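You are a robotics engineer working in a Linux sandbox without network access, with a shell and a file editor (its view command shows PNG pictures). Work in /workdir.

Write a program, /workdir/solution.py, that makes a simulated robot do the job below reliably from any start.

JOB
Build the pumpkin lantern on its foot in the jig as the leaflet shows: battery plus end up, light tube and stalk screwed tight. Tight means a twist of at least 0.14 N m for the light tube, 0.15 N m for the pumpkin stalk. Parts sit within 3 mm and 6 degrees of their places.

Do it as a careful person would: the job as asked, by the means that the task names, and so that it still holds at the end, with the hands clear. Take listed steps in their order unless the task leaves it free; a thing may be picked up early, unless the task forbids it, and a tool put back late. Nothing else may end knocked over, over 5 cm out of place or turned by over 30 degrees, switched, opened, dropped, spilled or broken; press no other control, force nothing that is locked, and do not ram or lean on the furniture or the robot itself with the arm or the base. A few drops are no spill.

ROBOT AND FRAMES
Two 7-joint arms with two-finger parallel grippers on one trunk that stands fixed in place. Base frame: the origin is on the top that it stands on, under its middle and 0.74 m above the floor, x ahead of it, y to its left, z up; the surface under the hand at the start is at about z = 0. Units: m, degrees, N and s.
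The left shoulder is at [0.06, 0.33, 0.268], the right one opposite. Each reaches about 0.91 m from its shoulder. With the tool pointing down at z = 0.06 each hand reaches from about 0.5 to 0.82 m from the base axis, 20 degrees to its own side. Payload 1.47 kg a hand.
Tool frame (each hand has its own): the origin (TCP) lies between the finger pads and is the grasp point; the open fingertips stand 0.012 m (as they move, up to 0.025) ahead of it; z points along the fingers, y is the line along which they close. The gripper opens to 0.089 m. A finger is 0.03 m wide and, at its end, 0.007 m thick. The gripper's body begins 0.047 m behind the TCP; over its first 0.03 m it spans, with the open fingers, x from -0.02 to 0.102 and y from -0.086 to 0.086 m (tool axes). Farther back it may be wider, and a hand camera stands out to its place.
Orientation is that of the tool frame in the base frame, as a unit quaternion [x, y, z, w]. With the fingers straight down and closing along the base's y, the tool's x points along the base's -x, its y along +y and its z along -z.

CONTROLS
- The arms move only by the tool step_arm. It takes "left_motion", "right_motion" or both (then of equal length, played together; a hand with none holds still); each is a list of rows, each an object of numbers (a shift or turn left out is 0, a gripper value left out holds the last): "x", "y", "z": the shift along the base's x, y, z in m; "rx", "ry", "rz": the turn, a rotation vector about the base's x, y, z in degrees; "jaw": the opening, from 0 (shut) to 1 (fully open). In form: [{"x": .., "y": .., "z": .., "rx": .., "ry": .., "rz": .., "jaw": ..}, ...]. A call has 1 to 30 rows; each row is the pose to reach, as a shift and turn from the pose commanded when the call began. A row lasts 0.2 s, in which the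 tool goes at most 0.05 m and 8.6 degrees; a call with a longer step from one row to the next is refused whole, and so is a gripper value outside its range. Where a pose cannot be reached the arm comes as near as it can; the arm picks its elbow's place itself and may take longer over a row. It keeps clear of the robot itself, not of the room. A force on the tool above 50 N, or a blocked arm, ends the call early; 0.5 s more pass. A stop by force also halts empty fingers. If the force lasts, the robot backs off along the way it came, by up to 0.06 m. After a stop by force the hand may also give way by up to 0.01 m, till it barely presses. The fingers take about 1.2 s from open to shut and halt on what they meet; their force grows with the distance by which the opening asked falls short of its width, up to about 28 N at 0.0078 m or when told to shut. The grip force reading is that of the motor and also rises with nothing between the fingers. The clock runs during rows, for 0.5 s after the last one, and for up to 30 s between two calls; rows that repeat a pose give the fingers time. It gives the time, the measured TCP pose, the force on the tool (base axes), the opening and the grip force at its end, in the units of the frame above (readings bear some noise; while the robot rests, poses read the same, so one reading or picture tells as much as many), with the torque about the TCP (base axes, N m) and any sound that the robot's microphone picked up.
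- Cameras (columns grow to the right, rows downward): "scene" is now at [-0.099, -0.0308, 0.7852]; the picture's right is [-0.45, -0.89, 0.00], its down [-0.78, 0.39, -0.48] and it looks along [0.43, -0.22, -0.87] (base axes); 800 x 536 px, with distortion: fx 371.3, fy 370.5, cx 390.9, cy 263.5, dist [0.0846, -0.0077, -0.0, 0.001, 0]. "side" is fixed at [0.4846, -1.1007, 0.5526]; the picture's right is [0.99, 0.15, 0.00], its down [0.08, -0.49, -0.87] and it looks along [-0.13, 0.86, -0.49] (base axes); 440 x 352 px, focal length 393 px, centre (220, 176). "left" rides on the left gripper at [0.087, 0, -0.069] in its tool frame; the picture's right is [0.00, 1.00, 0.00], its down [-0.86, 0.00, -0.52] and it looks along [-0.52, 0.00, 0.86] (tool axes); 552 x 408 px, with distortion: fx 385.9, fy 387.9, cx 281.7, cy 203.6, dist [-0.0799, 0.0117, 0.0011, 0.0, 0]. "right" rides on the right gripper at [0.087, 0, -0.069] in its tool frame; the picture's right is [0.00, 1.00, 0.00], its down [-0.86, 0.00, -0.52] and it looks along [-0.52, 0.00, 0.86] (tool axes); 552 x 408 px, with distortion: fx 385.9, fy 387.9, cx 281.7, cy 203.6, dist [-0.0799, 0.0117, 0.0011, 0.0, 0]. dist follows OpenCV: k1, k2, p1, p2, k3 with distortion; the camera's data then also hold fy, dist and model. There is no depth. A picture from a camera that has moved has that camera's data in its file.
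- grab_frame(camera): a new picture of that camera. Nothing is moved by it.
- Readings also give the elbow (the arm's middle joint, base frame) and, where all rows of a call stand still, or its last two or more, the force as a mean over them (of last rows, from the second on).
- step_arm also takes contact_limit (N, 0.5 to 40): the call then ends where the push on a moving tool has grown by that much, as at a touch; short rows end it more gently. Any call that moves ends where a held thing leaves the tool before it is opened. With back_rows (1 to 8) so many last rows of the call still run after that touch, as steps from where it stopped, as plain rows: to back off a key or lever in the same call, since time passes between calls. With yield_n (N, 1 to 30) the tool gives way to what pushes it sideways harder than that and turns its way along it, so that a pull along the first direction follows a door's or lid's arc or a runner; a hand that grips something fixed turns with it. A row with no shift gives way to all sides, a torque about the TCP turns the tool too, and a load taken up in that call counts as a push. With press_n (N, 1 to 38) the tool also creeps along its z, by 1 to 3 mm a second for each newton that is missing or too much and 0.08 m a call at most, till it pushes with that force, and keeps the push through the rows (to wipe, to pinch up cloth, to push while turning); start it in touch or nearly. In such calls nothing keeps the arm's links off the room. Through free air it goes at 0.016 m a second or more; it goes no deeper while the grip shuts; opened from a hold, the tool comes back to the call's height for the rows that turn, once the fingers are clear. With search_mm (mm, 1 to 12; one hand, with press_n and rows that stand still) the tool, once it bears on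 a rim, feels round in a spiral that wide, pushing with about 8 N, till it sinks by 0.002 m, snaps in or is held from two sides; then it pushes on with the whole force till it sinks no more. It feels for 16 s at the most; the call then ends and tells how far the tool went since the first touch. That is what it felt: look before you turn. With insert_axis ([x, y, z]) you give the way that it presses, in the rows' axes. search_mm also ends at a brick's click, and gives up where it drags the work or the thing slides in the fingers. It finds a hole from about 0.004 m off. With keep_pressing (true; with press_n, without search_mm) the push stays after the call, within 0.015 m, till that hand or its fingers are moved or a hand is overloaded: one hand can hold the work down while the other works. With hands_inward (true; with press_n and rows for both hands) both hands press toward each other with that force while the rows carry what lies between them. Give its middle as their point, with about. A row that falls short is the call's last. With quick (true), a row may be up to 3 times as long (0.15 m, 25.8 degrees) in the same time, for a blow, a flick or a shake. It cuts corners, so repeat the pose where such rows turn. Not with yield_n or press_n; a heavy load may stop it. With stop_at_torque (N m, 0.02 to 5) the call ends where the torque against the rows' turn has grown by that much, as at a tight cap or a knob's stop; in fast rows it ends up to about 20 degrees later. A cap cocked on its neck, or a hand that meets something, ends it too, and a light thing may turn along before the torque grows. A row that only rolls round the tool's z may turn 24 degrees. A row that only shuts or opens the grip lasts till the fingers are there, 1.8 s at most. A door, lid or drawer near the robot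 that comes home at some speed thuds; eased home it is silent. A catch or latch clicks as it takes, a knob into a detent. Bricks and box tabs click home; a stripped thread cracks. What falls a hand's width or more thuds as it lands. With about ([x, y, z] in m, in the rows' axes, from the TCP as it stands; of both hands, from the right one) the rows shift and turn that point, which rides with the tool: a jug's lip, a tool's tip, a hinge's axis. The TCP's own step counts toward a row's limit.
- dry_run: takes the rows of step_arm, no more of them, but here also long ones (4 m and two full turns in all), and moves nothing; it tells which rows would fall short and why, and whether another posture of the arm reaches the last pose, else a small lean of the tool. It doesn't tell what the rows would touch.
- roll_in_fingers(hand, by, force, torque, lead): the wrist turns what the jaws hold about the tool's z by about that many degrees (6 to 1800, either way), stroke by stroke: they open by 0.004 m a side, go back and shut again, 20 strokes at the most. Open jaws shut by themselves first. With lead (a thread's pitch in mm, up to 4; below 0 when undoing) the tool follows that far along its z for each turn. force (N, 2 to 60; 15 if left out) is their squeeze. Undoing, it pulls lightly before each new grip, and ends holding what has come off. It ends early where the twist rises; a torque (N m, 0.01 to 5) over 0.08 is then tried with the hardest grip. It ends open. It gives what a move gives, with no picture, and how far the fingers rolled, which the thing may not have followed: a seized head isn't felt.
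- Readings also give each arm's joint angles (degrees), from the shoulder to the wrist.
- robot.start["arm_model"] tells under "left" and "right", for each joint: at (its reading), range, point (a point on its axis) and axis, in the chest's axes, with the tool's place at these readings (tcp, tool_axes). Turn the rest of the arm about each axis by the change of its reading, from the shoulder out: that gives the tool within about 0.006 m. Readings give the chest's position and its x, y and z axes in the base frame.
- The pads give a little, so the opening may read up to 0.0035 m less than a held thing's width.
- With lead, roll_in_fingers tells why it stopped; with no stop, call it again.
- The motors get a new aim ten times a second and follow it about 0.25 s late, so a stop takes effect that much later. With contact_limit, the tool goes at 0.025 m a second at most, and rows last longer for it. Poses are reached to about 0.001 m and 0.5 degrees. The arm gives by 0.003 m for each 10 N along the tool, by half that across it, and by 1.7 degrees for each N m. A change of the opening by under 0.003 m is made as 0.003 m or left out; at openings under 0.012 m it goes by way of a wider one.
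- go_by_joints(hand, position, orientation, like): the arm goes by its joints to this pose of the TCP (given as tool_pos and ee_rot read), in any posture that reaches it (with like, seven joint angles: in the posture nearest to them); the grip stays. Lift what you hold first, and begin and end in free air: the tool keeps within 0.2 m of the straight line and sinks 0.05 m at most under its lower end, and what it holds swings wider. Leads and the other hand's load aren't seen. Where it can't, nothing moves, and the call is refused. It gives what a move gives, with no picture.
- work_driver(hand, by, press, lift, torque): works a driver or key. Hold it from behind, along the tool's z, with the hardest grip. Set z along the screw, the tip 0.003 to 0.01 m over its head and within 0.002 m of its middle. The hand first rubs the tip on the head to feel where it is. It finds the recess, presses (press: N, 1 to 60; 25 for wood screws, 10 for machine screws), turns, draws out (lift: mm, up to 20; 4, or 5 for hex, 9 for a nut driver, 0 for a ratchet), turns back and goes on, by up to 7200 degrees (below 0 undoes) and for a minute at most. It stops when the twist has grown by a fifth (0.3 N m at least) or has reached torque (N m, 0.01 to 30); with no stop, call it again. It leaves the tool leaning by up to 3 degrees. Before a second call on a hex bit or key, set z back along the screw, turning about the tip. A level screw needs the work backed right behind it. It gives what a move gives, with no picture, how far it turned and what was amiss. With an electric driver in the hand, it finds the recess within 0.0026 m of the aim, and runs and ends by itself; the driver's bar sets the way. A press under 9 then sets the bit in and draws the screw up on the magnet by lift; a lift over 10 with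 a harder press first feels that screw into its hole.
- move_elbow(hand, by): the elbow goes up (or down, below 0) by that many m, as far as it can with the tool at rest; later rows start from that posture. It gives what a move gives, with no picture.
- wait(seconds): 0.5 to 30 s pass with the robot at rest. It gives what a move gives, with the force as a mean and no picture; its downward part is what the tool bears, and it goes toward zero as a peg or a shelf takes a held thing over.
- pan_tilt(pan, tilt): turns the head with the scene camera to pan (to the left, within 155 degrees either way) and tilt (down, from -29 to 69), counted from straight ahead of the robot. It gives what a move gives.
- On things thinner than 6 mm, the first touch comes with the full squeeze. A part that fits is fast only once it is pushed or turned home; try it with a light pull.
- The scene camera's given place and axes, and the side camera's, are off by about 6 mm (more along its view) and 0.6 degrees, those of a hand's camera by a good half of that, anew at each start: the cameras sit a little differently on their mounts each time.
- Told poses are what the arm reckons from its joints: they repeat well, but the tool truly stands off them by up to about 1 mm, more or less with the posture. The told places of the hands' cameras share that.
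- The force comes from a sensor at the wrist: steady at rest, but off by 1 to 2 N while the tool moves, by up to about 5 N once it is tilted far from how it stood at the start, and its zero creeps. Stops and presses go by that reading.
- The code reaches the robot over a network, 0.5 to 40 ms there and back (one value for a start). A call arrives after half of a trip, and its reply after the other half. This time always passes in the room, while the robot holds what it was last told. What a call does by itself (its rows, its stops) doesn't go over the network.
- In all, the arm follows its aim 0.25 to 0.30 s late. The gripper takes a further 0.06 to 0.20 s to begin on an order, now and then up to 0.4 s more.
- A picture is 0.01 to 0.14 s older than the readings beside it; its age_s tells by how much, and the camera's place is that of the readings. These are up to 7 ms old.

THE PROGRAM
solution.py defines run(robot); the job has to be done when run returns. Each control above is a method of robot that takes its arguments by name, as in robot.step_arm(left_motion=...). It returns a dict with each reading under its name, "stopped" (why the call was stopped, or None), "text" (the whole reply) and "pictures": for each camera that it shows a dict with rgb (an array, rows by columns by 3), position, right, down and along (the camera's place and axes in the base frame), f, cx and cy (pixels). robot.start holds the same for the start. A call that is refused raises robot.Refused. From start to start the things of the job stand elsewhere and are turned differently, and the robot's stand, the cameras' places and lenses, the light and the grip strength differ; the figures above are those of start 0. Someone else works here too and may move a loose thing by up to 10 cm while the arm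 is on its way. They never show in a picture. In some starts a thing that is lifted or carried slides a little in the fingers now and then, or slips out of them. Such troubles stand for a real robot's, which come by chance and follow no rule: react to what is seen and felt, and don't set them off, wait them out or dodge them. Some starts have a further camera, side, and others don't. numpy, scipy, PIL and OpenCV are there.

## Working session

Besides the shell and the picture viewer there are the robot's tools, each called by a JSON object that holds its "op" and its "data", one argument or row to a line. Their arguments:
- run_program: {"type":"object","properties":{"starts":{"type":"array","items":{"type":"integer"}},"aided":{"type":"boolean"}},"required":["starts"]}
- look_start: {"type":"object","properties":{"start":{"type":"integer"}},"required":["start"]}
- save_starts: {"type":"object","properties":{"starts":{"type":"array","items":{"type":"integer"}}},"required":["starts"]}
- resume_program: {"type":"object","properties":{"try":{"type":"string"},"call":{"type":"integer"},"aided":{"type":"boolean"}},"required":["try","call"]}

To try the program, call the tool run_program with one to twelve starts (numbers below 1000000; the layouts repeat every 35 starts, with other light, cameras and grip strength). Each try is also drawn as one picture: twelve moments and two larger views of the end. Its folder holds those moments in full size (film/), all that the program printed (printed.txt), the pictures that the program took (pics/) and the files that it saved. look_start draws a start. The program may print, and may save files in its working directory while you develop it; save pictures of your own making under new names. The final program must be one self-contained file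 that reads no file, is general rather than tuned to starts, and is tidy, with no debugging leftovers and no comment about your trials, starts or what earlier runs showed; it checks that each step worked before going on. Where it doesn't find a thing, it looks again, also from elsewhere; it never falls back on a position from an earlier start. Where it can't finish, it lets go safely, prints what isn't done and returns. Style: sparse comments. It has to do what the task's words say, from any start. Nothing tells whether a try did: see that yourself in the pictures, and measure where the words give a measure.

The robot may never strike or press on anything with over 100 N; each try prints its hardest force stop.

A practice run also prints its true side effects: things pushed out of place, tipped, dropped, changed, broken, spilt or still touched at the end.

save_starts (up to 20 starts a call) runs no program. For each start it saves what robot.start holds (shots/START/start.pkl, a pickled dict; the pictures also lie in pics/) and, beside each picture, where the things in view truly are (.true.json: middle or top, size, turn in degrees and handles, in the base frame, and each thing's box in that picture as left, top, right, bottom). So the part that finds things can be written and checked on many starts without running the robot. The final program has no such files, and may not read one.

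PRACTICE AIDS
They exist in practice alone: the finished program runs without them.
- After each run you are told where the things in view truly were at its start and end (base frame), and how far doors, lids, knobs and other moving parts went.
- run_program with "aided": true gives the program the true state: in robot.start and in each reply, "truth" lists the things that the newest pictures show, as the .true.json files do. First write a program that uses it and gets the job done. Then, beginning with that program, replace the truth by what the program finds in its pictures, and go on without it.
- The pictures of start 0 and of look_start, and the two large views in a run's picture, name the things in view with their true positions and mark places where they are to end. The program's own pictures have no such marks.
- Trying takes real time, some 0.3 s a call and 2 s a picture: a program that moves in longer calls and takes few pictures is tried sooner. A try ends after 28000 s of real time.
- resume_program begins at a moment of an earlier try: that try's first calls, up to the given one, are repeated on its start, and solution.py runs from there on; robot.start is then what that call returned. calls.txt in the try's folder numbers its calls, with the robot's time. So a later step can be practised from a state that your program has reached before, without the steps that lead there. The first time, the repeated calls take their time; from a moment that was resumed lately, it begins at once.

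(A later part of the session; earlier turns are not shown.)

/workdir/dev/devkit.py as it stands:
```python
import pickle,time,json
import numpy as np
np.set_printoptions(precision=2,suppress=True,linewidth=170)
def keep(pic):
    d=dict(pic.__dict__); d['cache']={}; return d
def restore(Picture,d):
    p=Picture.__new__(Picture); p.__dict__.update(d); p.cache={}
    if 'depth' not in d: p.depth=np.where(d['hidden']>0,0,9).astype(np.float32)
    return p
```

```bash
cd /workdir/dev; cat e_parts.py f_rig.py
```

```text
from d_see import *
#<<<


# ---------------------------------------------------------------- the parts

def lathe(profile, n=24, flutes=0.0):
    a = np.linspace(0, 2 * np.pi, n, endpoint=False)
    ring = np.column_stack([np.cos(a), np.sin(a), 0 * a]) * (1 + flutes * np.cos(7 * a))[:, None]
    return np.array([r * ring + z * EZ for z, r in profile]) / 1000


def lobe_lofts():
    """The origin lies midway between the tabs, z runs along them and x points to the belly."""
    table = np.array([[0, 25.6, 8.2, 9.4, 30.0], [0.35, 23.2, 8.5, 8.8, 28.0], [0.62, 18.5, 7.6, 8.7, 23.9],
                      [0.84, 11.6, 7.6, 6.5, 18.8], [1, 1.1, 4.7, 6.4, 11.6]])
    table = np.vstack([table[:0:-1] * [-1, 1, 1, 1, 1], table])
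    u = np.linspace(-1, 1, 19)
    u = (u + np.sin(u * np.pi / 2)) / 2
    middle, outer, inner, half = CubicSpline(table[:, 0], table[:, 1:])(u).T[..., None]
    a = np.linspace(0, 2 * np.pi, 20, endpoint=False)
    x = middle + np.where(np.cos(a) > 0, outer, inner) * np.cos(a)
    body = np.stack([x, half * np.sin(a), 42.6 * u[:, None] + 0 * x], -1)
    tab = np.array([[[i * (4.0 - cut), j * (6.0 - cut), z] for i, j in ((1, -1), (1, 1), (-1, 1), (-1, -1))]
                    for z, cut in ((42.6, 0), (53.8, 0), (56, 1.5))])
    return [body / 1000, tab / 1000, tab[::-1] * [1, 1, -1] / 1000]


def leaf_lofts():
    side = np.array([[10, 3.1], [12.5, 8], [16.2, 12.3], [22.5, 15.8], [28.7, 16.2], [35, 13.8], [43.3, 8.1], [51.7, 0.2]])
    rim = np.vstack([side * [1, -1], side[::-1]])
    return [lathe([(0, 11), (8, 11)]), np.array([np.column_stack([rim, np.full(len(rim), z)]) for z in (0, 2)]) / 1000]


class Kind:
    """Shape and colours of a part. Paint lists (up to this z, colour); downs are its ways of resting."""

    def __init__(self, name, lofts, paint, mark, tint, downs, symmetry, count=1, least=0.45):
        self.name, self.shape, self.paint, self.symmetry, self.count = name, Shape(lofts), paint, symmetry, count
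        self.mark, self.tint, self.least = mark, np.array(tint, np.float32), least
        self.points, self.normals = self.shape.surface(0.004)
        self.hull = self.points[spread(self.points, 0.013)]
        self.centre = self.points.mean(0)
        self.radius = np.linalg.norm(self.points - self.centre, axis=1).max()
        self.probes = spread(self.points, self.radius / 7)
        self.rests = []
        for down in downs:
            R = axes(-np.array(down, float), EY).T
            self.rests.append(frame(-(R @ self.centre) * [1, 1, 0] - (self.shape.vertices @ R[2]).min() * EZ, R))

    def colours(self, points):
        """For each colour, which of these points have it."""
        band = np.searchsorted([top for top, _ in self.paint], points[:, 2])
        return [(name, band == k) for k, (_, name) in enumerate(self.paint) if name]


BATTERY = Kind("battery", [lathe([(0, 7), (33.5, 7), (48.8, 7), (48.9, 2.7), (50.5, 2.7)])],
               [(0.0005, None), (0.0335, "blue"), (0.0475, "gold"), (1, None)], ("blue", 0.002), (0.7, 0, -0.7), [-EZ, EX, EZ], 0, least=0.35)
TUBE = Kind("light tube", [lathe([(0, 16.5), (16, 16.5), (16.1, 16), (97.5, 16), (99.5, 14), (99.6, 3.9), (133, 3.9)])],
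            [(0.016, "black"), (0.1, "cream"), (1, None)], ("cream", 0.008), (0, 0, 0), [EX, -EZ], 0)
LOBE = Kind("lobe", lobe_lofts(), [(1, "orange")], ("orange", 0.008), (1, -1.3, 0), [(1, 0, 0.19), (-0.6, 0.8, 0), -EX], 360, 6)
CROWN = Kind("crown", [lathe([(0, 43.6), (8, 43.6), (14.4, 38.6), (14.5, 13), (24.4, 13)], 40)],
             [(1, "green")], ("green", 0.012), (-0.6, 1.2, -0.6), [-EZ, (0.36, 0, 1)], 0)
LEAF = Kind("leaf", leaf_lofts(), [(1, "lime")], ("lime", 0.005), (0, 1, -1.3), [-EZ, EZ], 360)
STALK = Kind("stalk", [lathe([(0, 13.5), (3, 13.5), (8, 12.2), (16, 11.25), (24, 11), (32, 11.4)], 28, 0.065)],
             [(1, "brown")], ("brown", 0.006), (1, 0, -1), [-EZ, (1, 0, 0.07), EZ], 360 / 7, least=0.6)
KINDS = (LOBE, CROWN, LEAF, TUBE, STALK, BATTERY)


class Thing:
    """A part at a pose, which is in the tool frame while a hand holds it."""

    def __init__(self, kind, pose, quality=0.0):
        self.kind, self.pose, self.quality = kind, pose, quality
        self.shown, self.placed, self.grasp, self.misses = 0.0, False, None, 0

    def centre(self):
        return apply(self.pose, self.kind.centre)


def soft(pic, name):
    if ("soft", name) not in pic.cache:
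        pic.cache["soft", name] = cv2.GaussianBlur(colour(pic, name), (0, 0), 1.0)
    return pic.cache["soft", name]


def contrast(pic, kind):
    """The picture with one more channel in which this kind stands out."""
    if kind not in pic.cache:
        f = light(pic)
        pic.cache[kind] = np.dstack([f ** 0.6, 3 * (f @ kind.tint) / (f.sum(2) + 0.25)])
    return pic.cache[kind]


def agreement(kind, pics, poses):
    """For many poses: the share of the near side that is in view, and the share of that in the right colour."""
    poses = np.asarray(poses)
    points, normals = kind.points[kind.probes], kind.normals[kind.probes]
    right, seen, near = np.zeros((3, len(poses)))
    for pic in pics:
        T = (inv(pic.pose) @ poses).transpose(0, 2, 1)
        local = points @ T[:, :3, :3] + T[:, 3:, :3]
        px = pic.lens(local)
        facing = np.clip(-3 * ((normals @ T[:, :3, :3]) * unit(local)).sum(2), 0, 1)
        clear = pic.inside(px) & (sample(pic.depth, px) > np.linalg.norm(local, axis=2)) & (local[..., 2] > 0.02)
        for name, which in kind.colours(points):
            weight = facing[:, which] * clear[:, which]
            right += (weight * sample(soft(pic, name), px[:, which])).sum(1)
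            seen += weight.sum(1)
            near += facing[:, which].sum(1)
    return seen / (near + 1e-6), right / (seen + 1e-6)


def likeness(kind, pics, poses):
    seen, right = agreement(kind, pics, poses)
    return seen * right + 0.6 * (1 - seen)


def moved(T, about, d):
    """The pose after a small motion d that is given in the frame about."""
    return about @ twist(d) @ inv(about) @ T


def shaken(kind, pics, T, about, sigma, rng, rounds=4):
    """The pose near T whose colours agree best, by a narrowing random search."""
    mean, sigma = np.zeros(6), np.asarray(sigma, float)
    width = sigma
    for _ in range(rounds):
        d = mean + rng.normal(size=(250, 6)) * width
        steps = np.tile(np.eye(4), (len(d), 1, 1))
        steps[:, :3, :3], steps[:, :3, 3] = Rotation.from_rotvec(d[:, 3:]).as_matrix(), d[:, :3]
        score = likeness(kind, pics, about @ steps @ inv(about) @ T) - 0.003 * ((d / sigma) ** 2).sum(1)
        best = d[np.argsort(-score)[:20]]
        mean, width = best.mean(0), best.std(0) + 0.05 * sigma
    return moved(T, about, mean)


def fit(kind, pics, T, about, sigma, reaches=(8, 5, 3, 2, 1.5)):
    """Lays the outline on the pictures' edges; sigma is the freedom in the frame about. Gives a Thing."""
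    total, start = np.zeros(6), T
    for reach in reaches:
        seen, count = [], 0
        for pic in pics:
            points, normal = kind.shape.outline(pic, T)
            if not len(points):
                continue
            px = pic.project(apply(T, points))
            clear = sample(pic.depth, px + normal) > np.linalg.norm(apply(T, points) - pic.pose[:3, 3], axis=1) + 0.002
            offset, strength = find_edges(contrast(pic, kind), px, normal, reach)
            good = strength > 0.04
            for name, which in kind.colours(points):
                if name == kind.mark[0] and kind is not TUBE and which.any():
                    rough, fall = find_edges(soft(pic, name), px[which], normal[which], reach + 1.5)
                    good[which] &= fall > 0.15
                    offset[which] = rough if reach > 3 else offset[which]
            count += clear.sum()
            seen.append((pic, *[v[good & clear] for v in (points, normal, px + offset[:, None] * normal)]))
        if sum(len(s[1]) for s in seen) < 8:
            return Thing(kind, T)

        def residuals(x):
            pose = moved(start, about, total + x)
            return np.concatenate([((pic.project(apply(pose, points)) - at) * normal).sum(1) for pic, points, normal, at in seen])

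        x, left, _ = solve(residuals, sigma, total, max(0.4, reach / 3))
        total = total + x
        T = moved(start, about, total)
    shown, right = agreement(kind, pics, [T])
    thing = Thing(kind, T, np.exp(-(left / 1.2) ** 2).sum() / count * min(1, right[0] / 0.8))
    thing.shown = shown[0]
    return thing


def freedom(kind, T, views):
    """How far a resting part may differ from the pose T, in the base's axes."""
    spin = 0.3 if kind.symmetry or abs(T[2, 2]) < 0.9 else 1e-4
    lean = (0.12 if views > 1 else 0.03) if kind is LOBE else 0.01 if abs(T[2, 2]) < 0.9 else 0.002
    return np.array([0.01, 0.01, 0.008 if views > 1 else 0.002, lean, lean, spin])


def refit(kind, pics, T, **options):
    return fit(kind, pics, T, frame(apply(T, kind.centre)), freedom(kind, T, len(pics)), **options)


def locate(kind, pics, pixel, rng):
    """The resting pose that best explains the patch at this pixel of the first picture."""
    ticks = np.linspace(-0.45, 0.45, 5) * kind.radius
    shifts = np.stack(np.meshgrid(ticks, ticks, [0]), -1).reshape(-1, 3)
    guesses = []
    for order, rest in enumerate(kind.rests):
        period = kind.symmetry if abs(rest[2, 2]) > 0.99 else 360
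        for lift in (0, 0.018) if len(pics) > 1 or kind is LOBE else (0,):
            spot = pics[0].on_plane([pixel], apply(rest, kind.centre)[2] + lift)[0]
            poses = np.array([[flat(*spot[:2], yaw, lift) @ rest] * len(shifts) for yaw in np.arange(0, period + 0.1, 15)])
            poses[..., :3, 3] += shifts
            poses = poses.reshape(-1, 4, 4)
            odds = (0.04 * order + 3 * lift) * (3 if len(pics) == 1 else 1)
            score = likeness(kind, pics, poses) - odds / 3
            best = poses[score.argmax()]
            guesses.append((score.max(), odds, best))
            opposed = poses[:, :3, 2] @ best[:3, 2] < -0.7
            if kind is LOBE and order < 2:
                guesses.append((score[opposed].max(), odds, poses[opposed][score[opposed].argmax()]))
    guesses.sort(key=lambda g: -g[0])
    found = [(-1, Thing(kind, guesses[0][2]))]
    for score, odds, T in guesses[:6]:
        if score > max(0.5, guesses[0][0] - 0.15) and found[-1][0] < 0.88:
            about, sigma = frame(apply(T, kind.centre)), freedom(kind, T, len(pics))
            T = shaken(kind, pics, T, about, np.minimum(sigma, [kind.radius / 8] * 3 + [0.12] * 3), rng, 3)
            thing = refit(kind, pics, T)
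            found.append((thing.quality - odds, thing))
    return max(found, key=lambda f: f[0])[1]
from e_parts import *
#<<<


# ---------------------------------------------------------------- the robot

class Trouble(Exception):
    """A step did not work."""


class Rig:
    """Moves the arms clear of the room and takes pictures."""

    def __init__(self, robot):
        self.robot, self.state = robot, dict(robot.start)
        chest = np.array(self.state["chest position"])
        self.arms = {h: Arm(self.state["arm_model"][h], chest) for h in HANDS}
        self.camera = {h: inv(self.tool(h)) @ Picture(self.state["pictures"][h]).told for h in HANDS}
        self.mount = {h: np.eye(4) for h in HANDS}
        self.tones = {}
        self.solids = {"mast": mast_points()}
        self.walls = [(EX, -0.3)]
        self.things, self.held = [], {h: None for h in HANDS}
        self.floor = 0.15
        self.rng = np.random.default_rng(0)

    def call(self, name, **arguments):
        reply = getattr(self.robot, name)(**arguments)
        self.state.update(reply)
        return reply

    def tool(self, hand):
        return frame(self.state[hand + "_tool_pos"], Rotation.from_quat(self.state[hand + "_ee_rot"]).as_matrix())

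    def joints(self, hand):
        return np.radians(self.state[hand + "_joint angles"])

    def width(self, hand):
        return self.state[hand + "_grip_width"]

    def force(self, hand):
        return np.array(self.state[hand + "_ft_force"])

    def balls(self, q, hand):
        arm = self.arms[hand]
        return np.column_stack([arm.spheres(arm.links(q[None]))[0], arm.radii])

    def develop(self, data, camera):
        pic = Picture(data)
        if camera in HANDS:
            pic.hand, pic.tool, pic.pose = camera, pic.told @ inv(self.camera[camera]), pic.told @ self.mount[camera]
        globe = unit(box_points([-1, -1, -1], [1, 1, 1], 0.7))
        for hand in HANDS:
            boxes = hand_boxes(self.width(hand))
            block_boxes(pic, self.tool(hand), boxes[:6] if hand == camera else boxes)
            for *centre, radius in self.balls(self.joints(hand), hand):
                block(pic, centre + 1.1 * radius * globe)
        mast = self.solids["mast"]
        for lo, hi in ((0, 0.08), (0.08, 0.116), (0.116, 0.3), (0.25, 0.6)):
            block(pic, mast[(mast[:, 2] > lo) & (mast[:, 2] < hi)])
        tone = table_tone(pic)
        tones = self.tones.setdefault(camera, [])
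        if tone is not None:
            tones.append(tone)
        usual = np.median(tones, 0) if tones else np.full(3, 125.0)
        pic.tone = usual / usual[1] * (usual if tone is None else tone)[1]
        return pic

    def picture(self, camera):
        for _ in range(3 * (camera in HANDS)):
            before = self.tool(camera)
            self.call("wait", seconds=0.5)
            if gap(before, self.tool(camera))[0] < 0.0025:
                break
        return self.develop(self.robot.grab_frame(camera=camera)["pictures"][camera], camera)

    def space(self, hand, width=None, load="held", skip=(), other=None, **margins):
        """The obstacles for one arm; other is a planned (joints, tool pose, opening) of the second arm."""
        second = OTHER[hand]
        q, tool, opening = other or (self.joints(second), self.tool(second), self.width(second))
        points = [apply(tool, hand_points(opening))] + [p for name, p in self.solids.items() if name not in skip]
        points += [apply(t.pose, t.kind.points) for t in self.things if t not in skip]
        theirs, mine = self.held[second], self.held[hand]
        if theirs and "held" not in skip:
            points.append(apply(tool @ theirs.pose, theirs.kind.points))
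        if isinstance(load, str):
            load = apply(mine.pose, mine.kind.hull) if mine else None
        margins.setdefault("floor", self.floor)
        return Space(self.arms[hand], np.vstack(points), self.balls(q, second), self.walls,
                     self.width(hand) if width is None else width, load, **margins)

    def ranked(self, hand, goals, space, costs=0.0):
        """Clear postures for these tool poses, best first, as (cost, index of the goal, joints)."""
        goals = np.asarray(goals)
        costs = np.zeros(len(goals)) + costs
        free = np.flatnonzero(space.hand_slack(goals) >= 0)
        if not len(free):
            return []
        arm = self.arms[hand]
        q, index = arm.postures(goals[free])
        if not len(q):
            return []
        index, slack = free[index], space.slack(q)
        cost = costs[index] + arm.strain(q) + 0.25 * np.abs(q - self.joints(hand)).max(1)
        return [(cost[k], index[k], q[k]) for k in np.argsort(cost) if slack[k] >= 0]

    def travel(self, hand, goal, q, space=None):
        """Goes by a planned way to this pose and posture; False if there is none."""
        space = space or self.space(hand)
        for attempt in range(3):
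            path = space.route(self.joints(hand), q, self.rng, plain=not attempt)
            if path is None:
                return False
            try:
                self.follow(hand, path, goal)
                return True
            except self.robot.Refused as why:
                print("DBG refused", hand, why, np.degrees(self.joints(hand)).round(), np.degrees(path).round())
        return False

    def follow(self, hand, path, goal):
        arm = self.arms[hand]
        while path:
            points = arm.tool(np.linspace(self.joints(hand), path[0], 11))[:, :3, 3]
            if (np.linalg.norm(points - np.linspace(points[0], points[-1], 11), axis=1).max() > 0.12
                    or min(points[0, 2], points[-1, 2]) - points[:, 2].min() > 0.03):
                path.insert(0, (self.joints(hand) + path[0]) / 2)
                continue
            T = arm.tool(path[0])[0] if len(path) > 1 else goal
            reply = self.call("go_by_joints", hand=hand, position=T[:3, 3].tolist(), like=np.degrees(path[0]).tolist(),
                              orientation=Rotation.from_matrix(T[:3, :3]).as_quat().tolist())
            if np.abs(self.joints(hand) - path[0]).max() > 0.35: print("DBG posture", np.degrees(self.joints(hand)).round(), np.degrees(path[0]).round())
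            if reply["stopped"]:
                raise Trouble(f"the {hand} arm stopped on its way: {reply['stopped']}")
            path.pop(0)

    def go(self, hand, goals, costs=0.0, space=None):
        """Goes to the best of these poses that can be reached; gives its index or None."""
        space = space or self.space(hand)
        for _, index, q in self.ranked(hand, goals, space, costs)[:4]:
            if self.travel(hand, goals[index], q, space):
                return index
        return None

    def line(self, hand, goal, step=0.02, **options):
        """Moves the tool straight to a pose."""
        here = self.tool(hand)
        distance, degrees = gap(here, goal)
        n = int(np.clip(np.ceil(max(distance / step, degrees / 6)), 1, 30))
        whole = np.r_[goal[:3, 3] - here[:3, 3], np.degrees(rotvec(goal[:3, :3] @ here[:3, :3].T))]
        rows = [dict(zip(("x", "y", "z", "rx", "ry", "rz"), (whole * (k + 1) / n).tolist())) for k in range(n)]
        return self.call("step_arm", **{hand + "_motion": rows}, **options)

    def jaw(self, hand, width):
        self.call("step_arm", **{hand + "_motion": [{"jaw": float(np.clip(width / OPEN, 0, 1))}]})
        return self.width(hand)

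    def view_pose(self, hand, target, distance, azimuth, slant):
        """The tool pose from which the camera looks at a point along this azimuth, so many degrees off the plumb."""
        R = turn(np.cross(EZ, heading(azimuth)), -slant) @ axes(-EZ, np.cross(EZ, heading(azimuth)))
        return frame(target - distance * R[:, 2], R) @ inv(self.camera[hand])
```

```bash
cd /workdir/dev; cat g_scene.py i_job.py drive.py
```

```text
from f_rig import *
#<<<


# ---------------------------------------------------------------- knowing the table

class Scene(Rig):
    """Finds the leaflet, the foot and the parts, and keeps track of them."""

    def __init__(self, robot):
        super().__init__(robot)
        self.leaflet, self.foot = None, {}
        self.cells = np.stack(np.meshgrid(np.arange(-0.1, 0.85, 0.004), np.arange(-0.7, 0.7, 0.004), [0.018]), -1)[:, :, 0]
        self.votes = np.zeros(self.cells.shape[:2])

    def set_leaflet(self, pose):
        self.leaflet = flat(*pose)
        self.solids["leaflet"] = apply(self.leaflet, leaflet_points())
        front = -self.leaflet[:3, 1]
        self.walls = [(EX, -0.3), (front, front @ self.leaflet[:3, 3] - 0.1)]

    def park(self, hand):
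        side = np.sign(self.arms[hand].shoulder[1])
        spots = [(0.27, 0.42, 0.0), (0.2, 0.55, 0.4), (0.33, 0.3, 0.8), (0.1, 0.62, 1.2), (0.25, 0.2, 2.0)]
        goals = [frame((x, side * y, 0.3), axes(-EZ, heading(a))) for x, y, _ in spots for a in range(0, 360, 45)]
        here = self.tool(hand)
        if here[2, 3] > 0.28 and side * here[1, 3] > 0.4 and here[0, 3] < 0.3:
            return True
        return self.go(hand, goals, np.repeat([cost for *_, cost in spots], 8)) is not None

    def view(self, hand, target, choices):
        """A picture from the best (distance, azimuth, slant, cost) that can be reached, or None."""
        goals = [self.view_pose(hand, target, *c[:3]) for c in choices]
        if self.go(hand, goals, [c[3] for c in choices]) is None:
            return None
        return self.picture(hand)

    def settle(self):
        """Finds the leaflet and the foot, and sets each hand's camera right on the foot."""
        pic = self.develop(self.state["pictures"]["scene"], "scene")
        pose, contrast = find_leaflet(pic)
        for pan, tilt in ((0, 45), (35, 50), (-35, 50)):
            if contrast < 0.05:
                self.call("pan_tilt", pan=pan, tilt=tilt)
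                pic = self.picture("scene")
                pose, contrast = find_leaflet(pic)
        if contrast < 0.04:
            raise Trouble("the leaflet was not found")
        self.set_leaflet(pose)
        spot = apply(self.leaflet, (0, -0.3, 0))
        foot, score = find_foot(pic, spot, 0.16)
        spot = foot[:3, 3] if score > 0.15 else spot
        order = sorted(HANDS, key=lambda h: np.linalg.norm(self.tool(h)[:2, 3] - spot[:2]))
        for hand in order:
            self.park(OTHER[hand])
            spot = self.calibrate(hand, spot)
        ahead = bearing(self.leaflet[:3, 1])
        pic = self.view(order[1], apply(self.leaflet, (0, -0.03, 0.11)),
                        [(d, ahead + a, s, abs(a) / 30 + abs(s - 50) / 20) for d in (0.42, 0.48)
                         for a in (-30, -15, 0, 15, 30) for s in (35, 50, 60)])
        if pic:
            better, contrast = find_leaflet(pic, pose)
            self.set_leaflet(better if contrast > 0.04 else pose)
        for hand, foot in self.foot.items():
            self.foot[hand] = foot @ flat(0, 0, 60 * np.round(wrap(bearing(self.leaflet[:3, 0]) - bearing(foot[:3, 0])) / 60))

    def calibrate(self, hand, spot):
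        out = bearing(spot - self.arms[hand].shoulder)
        for distance in (0.24, 0.32, 0.42):
            pic = self.view(hand, spot, [(distance, out + a, s, abs(a) / 90) for a in range(-90, 91, 30) for s in (10, 25)])
            foot, score = find_foot(pic, spot, distance / 2) if pic else (None, 0)
            if score > 0.15:
                break
        else:
            raise Trouble("the foot was not found")
        pics = [pic]
        for azimuth, slant in ((0, 45), (-90, 30), (180, 20), (90, 30)):
            pic = self.view(hand, foot[:3, 3], [(d, out + azimuth + a, slant + s, abs(a) / 20 - s / 10 + 10 * d)
                                                for d in (0.23, 0.27, 0.31) for a in (-40, -20, 0, 20, 40) for s in (0, -12)])
            pics += [pic] if pic else []
        foot, mount, share = fit_foot(pics, foot, np.eye(4), (12, 10, 8, 6, 4, 2.5, 1.5, 1.5))
        print("DBG cal", hand, len(pics), share, mount[:3, 3] * 1000, np.degrees(rotvec(mount[:3, :3])))
        if share < 0.4:
            raise Trouble("the foot could not be measured")
        self.foot[hand], self.mount[hand] = foot, mount
        self.solids["foot"] = apply(foot, np.vstack([
            lathe([(20, r) for r in range(5, 66, 6)], 60).reshape(-1, 3), lathe([(10, 63), (32, 11)], 60).reshape(-1, 3)]))
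        self.lens = pic or pics[0]
        self.observe(pics[:1])
        return foot[:3, 3]

    def screen(self, pic, but=None):
        """Enters the leaflet, the assembled parts and those in the hands in a picture's depth, once."""
        if pic.cache.setdefault("screened", False):
            return
        pic.cache["screened"] = True
        block(pic, self.solids["leaflet"])
        poses = [(t, t.pose) for t in self.things if t.placed] + [(t, self.tool(h) @ t.pose) for h, t in self.held.items() if t]
        for thing, T in poses:
            if thing is not but:
                alike = but is not None and but.kind is thing.kind
                block(pic, pic.pose[None, :3, 3] if alike else apply(T, thing.kind.centre[None]), thing.kind.shape.mask(pic, T))

    def on_table(self, points):
        x, y, _ = apply(inv(self.leaflet), points).T
        return (abs(x) < 0.72) & (y > -0.76) & (y < 0.16)

    def observe(self, pics):
        """Brings the list of loose parts up to date with these pictures."""
        for pic in pics:
            self.screen(pic)
        taken = [np.zeros_like(pic.hidden) for pic in pics]

        def claim(thing):
            for pic, mask in zip(pics, taken):
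                mask |= grown(thing.kind.shape.mask(pic, thing.pose), 7)

        for thing in [t for t in self.things if not t.placed]:
            if agreement(thing.kind, pics, [thing.pose])[0][0] > 0.45:
                better = refit(thing.kind, pics, thing.pose)
                if better.quality < 0.7:
                    other = locate(thing.kind, pics, pics[0].project(thing.centre()), self.rng)
                    better = max(better, other, key=lambda t: t.quality)
                if better.quality > thing.kind.least and np.linalg.norm(better.centre() - thing.centre()) < 0.025:
                    if len(pics) > 1 or better.quality * better.shown > 0.9 * thing.quality * thing.shown:
                        thing.pose, thing.quality, thing.shown = better.pose, better.quality, better.shown
                elif agreement(thing.kind, pics, [thing.pose])[1][0] < 0.5 or len(pics) > 1 and thing.quality < 0.6:
                    self.things.remove(thing)
                    continue
            claim(thing)
        for kind in KINDS:
            if sum(t.kind is kind and t.placed for t in self.things) < kind.count:
                for k, pic in enumerate(pics):
                    self.discover(kind, pics[k:] + pics[:k], taken[k], claim)
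        self.things.sort(key=lambda t: -t.placed - t.quality * t.shown)
        self.things = [t for i, t in enumerate(self.things) if t.placed or not any(
            u.kind is t.kind and np.linalg.norm(u.centre() - t.centre()) < 0.02 for u in self.things[:i])]
        for pic, mask in zip(pics, taken):
            self.map_wood(pic, mask)

    def discover(self, kind, pics, taken, claim):
        pic = pics[0]
        name, depth = kind.mark
        patches = (colour(pic, name) > 0) & (pic.hidden == 0)
        for _ in range(10):
            free = closed(patches & (taken == 0), 3)
            _, labels, stats, _ = cv2.connectedComponentsWithStats(free)
            inner = cv2.distanceTransform(free, cv2.DIST_L2, 3)
            pixel = np.array(cv2.minMaxLoc(cv2.GaussianBlur(inner, (0, 0), 2))[3])
            spot = pic.on_plane([pixel], 0.015)
            scale = pic.focal[0] / np.linalg.norm(spot - pic.pose[:3, 3])
            if inner.max() < 2:
                return
            patch = labels == labels[pixel[1], pixel[0]]
            area = stats[labels[pixel[1], pixel[0]], cv2.CC_STAT_AREA] / (kind.radius * scale) ** 2
            if self.on_table(spot)[0] and inner.max() > depth * scale and 0.08 < area < 7 * kind.count:
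                thing = locate(kind, pics, pixel, self.rng)
                if thing.quality > kind.least and thing.shown > 0.4:
                    self.things.append(thing)
                    claim(thing)
                    if taken[pixel[1], pixel[0]]:
                        continue
            y, x = np.ogrid[:pic.size[1], :pic.size[0]]
            patches &= ~(patch & ((np.hypot(x - pixel[0], y - pixel[1]) < 0.7 * kind.radius * scale) | (area > 7 * kind.count)))

    def map_wood(self, pic, taken):
        """Racks and holders: the places that look wooden from all sides."""
        px = pic.project(self.cells)
        clear = pic.inside(px, 2) & (sample(pic.hidden | taken, px) == 0)
        wood = cv2.morphologyEx(colour(pic, "wood"), cv2.MORPH_OPEN, np.ones((3, 3), np.uint8))
        wood = sample(closed(wood, 11), px) > 0
        self.votes += clear * np.where(wood, 1, -2)
        tops = self.cells[self.votes > 0]
        self.solids["wood"] = np.vstack([tops, tops * [1, 1, 0.5]])

    def survey(self, found, rounds=2):
        """Looks over the table, each time where least was seen, until found() is true."""
        cells = apply(self.leaflet, [(x, y, 0.01) for x in np.arange(-0.6, 0.61, 0.04) for y in np.arange(-0.66, 0.05, 0.04)
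                                     if abs(x) > 0.22 or y < -0.1])
        cells = cells[(cells[:, 0] > -0.1) & (np.linalg.norm(cells, axis=1) > 0.06)]
        targets = cells[spread(cells, 0.11)]
        for k in range(rounds):
            need = np.exp(-(np.linalg.norm(cells - self.foot["left"][:3, 3], axis=1) / 0.6) ** 4)
            for hand in sorted(HANDS, key=lambda h: abs(self.tool(h)[1, 3])):
                if found():
                    return True
                self.park(OTHER[hand])
                shoulder = self.arms[hand].shoulder
                goals = np.array([self.view_pose(hand, t, 0.42 - 0.04 * k, bearing(t - shoulder) + a, s)
                                  for t in targets if t[1] * shoulder[1] > -0.04 for a in range(0, 360, 60)
                                  for s in ((5, 22), (25, 40))[k % 2]])
                local = [apply(inv(T @ self.camera[hand]), cells) for T in goals]
                shown = np.array([self.lens.inside(self.lens.lens(p) + [0, 25], 55) * np.minimum(1, 0.5 / abs(p[:, 2])) ** 2
                                  for p in local]) * np.where(cells[:, 1] * shoulder[1] > -0.02, 1, 0.25)
                for _ in range(6):
                    gain = shown @ need
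                    best = [i for i in np.argsort(-gain)[:90] if gain[i] > 14]
                    chosen = self.go(hand, goals[best], -6 * np.log(gain[best])) if best and not found() else None
                    if chosen is None:
                        break
                    pic = self.picture(hand)
                    self.observe([pic])
                    px = pic.project(cells)
                    need *= 1 - pic.inside(px, 30) * np.where(sample(pic.hidden, px) > 0, 0.3, 0.95)
        return found()
from h_hands import *
#<<<


# ---------------------------------------------------------------- the lantern

class Job(Hands):
    def bring(self, hand, targets, touch):
        """Carries the part to just above one of these poses, which it meets at this height over them; gives that pose."""
        thing = self.held[hand]
        near = self.space(hand, self.width(hand) + 0.008, None, ("foot", "wood"), self.idle(hand), margin=0.001, floor=0.01)
        self.park(OTHER[hand])
        wide = self.space(hand)
        for _, i, q in self.ranked(hand, np.array(targets) @ inv(thing.pose), near)[:12]:
            out = self.way_out(hand, targets[i] @ inv(thing.pose), q, near, wide, [EZ])
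            if out and self.travel(hand, *out):
                self.examine(hand)
                target = targets[i]
                if thing.kind not in (LOBE, LEAF):
                    target = target @ flat(0, 0, bearing(target[:3, :3].T @ (self.tool(hand) @ thing.pose)[:3, 0]))
                goal = target @ inv(thing.pose)
                self.line(hand, shifted(goal, (out[0][2, 3] - goal[2, 3]) * EZ))
                self.say(self.line(hand, shifted(goal, (touch + 0.004) * EZ), 0.005, contact_limit=4), hand)
                return target
        raise Trouble(f"the {thing.kind.name} cannot be brought to its place")

    def height(self, hand):
        return (self.tool(hand) @ self.held[hand].pose)[2, 3] - self.foot[hand][2, 3]

    def say(self, reply, hand):
        p = (inv(self.foot[hand]) @ self.tool(hand) @ (self.held[hand].pose if self.held[hand] else np.eye(4)))[:3, 3]
        extra = [l for l in reply["text"].split("\n") if not l.startswith(("left_", "right_", "chest", "head", "t:", "left joints", "right joints"))]
        extra = [e[:75] for e in extra]
        print(f"t{self.state['t']:.0f}", p * 1000, "F", self.force(hand), "M", np.array(self.state[hand + "_moment"]), self.width(hand), extra)
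        return reply

    def around(self, hand, z):
        return [self.foot[hand] @ flat(0, 0, yaw, z) for yaw in range(0, 360, 30)]

    def down(self, hand, by, limit=4, step=0.002):
        return self.say(self.line(hand, shifted(self.tool(hand), -by * EZ), step, contact_limit=limit), hand)

    def feel(self, hand, force, mm):
        return self.say(self.call("step_arm", **{hand + "_motion": [{"z": 0}] * 5}, press_n=force, search_mm=mm, insert_axis=[0, 0, -1]), hand)

    def finish(self, hand, spare=0.008):
        thing = self.let_go(hand, spare)
        thing.placed = True
        self.withdraw(hand, (thing,), back=False)
        return thing

    def battery(self):
        hand = self.fetch(BATTERY)
        self.bring(hand, self.around(hand, 0.006), 0.026)
        self.down(hand, 0.034)
        if self.height(hand) > 0.025:
            self.feel(hand, 6, 4)
        self.finish(hand)

    def tube(self):
        hand = self.fetch(TUBE)
        self.bring(hand, self.around(hand, 0.018), 0.016)
        self.down(hand, 0.02)
        self.picture(hand)
        self.feel(hand, 6, 3)
        for _ in range(3):
            self.say(self.call("roll_in_fingers", hand=hand, by=720, force=20, torque=0.2, lead=2), hand)
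            self.picture(hand)
        self.finish(hand)

    def lobe(self):
        hand = self.fetch(LOBE)
        used = [t.centre() for t in self.things if t.kind is LOBE and t.placed]
        slots = [self.foot[hand] @ flat(0, 0, a) @ frame((SLOT_RADIUS, 0, FOOT_TOP + 0.0426)) for a in range(0, 360, 60)]
        self.bring(hand, [T for T in slots if all(np.linalg.norm(apply(T, LOBE.centre) - u) > 0.025 for u in used)], 0.0134)
        self.down(hand, 0.02, 3)
        self.examine(hand)
        self.finish(hand, 0.006)

    def crown(self):
        hand = self.fetch(CROWN)
        self.bring(hand, self.around(hand, 0.11), 0.045)
        self.down(hand, 0.055)
        self.feel(hand, 8, 3)
        self.finish(hand)

    def leaf(self):
        hand = self.fetch(LEAF)
        self.bring(hand, [self.foot[hand] @ flat(0, 0, 0, 0.135)], 0.02)
        self.down(hand, 0.03)
        self.feel(hand, 6, 3)
        self.finish(hand)

    def stalk(self):
        hand = self.fetch(STALK)
        self.bring(hand, self.around(hand, 0.143), 0.012)
        self.down(hand, 0.02)
        self.feel(hand, 6, 3)
        for _ in range(3):
            self.say(self.call("roll_in_fingers", hand=hand, by=720, force=20, torque=0.2, lead=1.5), hand)
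            self.picture(hand)
        self.finish(hand)

    def prepare(self):
        self.settle()
        self.survey(lambda: all(sum(t.quality > k.least + 0.15 for t in self.loose(k)) >= k.count for k in KINDS), 1)
        self.floor = 0.075
import pickle,traceback,io,os
from i_job import *
from devkit import *
class Counted:
    def __init__(s,r,n): s._r=r; s.n=n; s.start=r.start; s.Refused=r.Refused
    def __getattr__(s,k):
        f=getattr(s._r,k)
        def g(**a): s.n+=1; return f(**a)
        return g
OBJ={('k',k.name):k for k in KINDS}; OBJ.update({('g',k.name,i):g for k in KINDS for i,g in enumerate(GRASPS[k])}); IDS={id(v):k for k,v in OBJ.items()}
class P(pickle.Pickler):
    def persistent_id(s,o): return IDS.get(id(o))
class U(pickle.Unpickler):
    def persistent_load(s,k): return OBJ[k]
def save(job,name):
    job.lens.cache={}; d={k:v for k,v in job.__dict__.items() if k not in('robot','state','cells')}
    P(open(name+'.pkl','wb')).dump((job.robot.n,d,job.state['arm_model'])); print('== checkpoint',name,'call',job.robot.n,'t',job.state['t'])
def drive(robot,steps,resume=None):
    if resume:
        n,d,am=U(open('/workdir/runs/'+resume+'.pkl','rb')).load()
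        st=dict(robot.start); st['arm_model']=am; st['pictures']={h:robot.grab_frame(camera=h)['pictures'][h] for h in HANDS}
        c=Counted(robot,n+2); c.start=st; job=Job(c); job.__dict__.update(d)
    else: job=Job(Counted(robot,0))
    for i,s in enumerate(steps):
        try: getattr(job,s)() if isinstance(s,str) else s(job)
        except Trouble as e: print('TROUBLE',s,e); break
        if isinstance(s,str): save(job,f'{s}{i}')
    dump(job)
def dump(job):
    for e in LOG:
        for p in e[3]: p.cache={}
    P(open('log.pkl','wb')).dump((LOG,job.foot)); LOG.clear()
```

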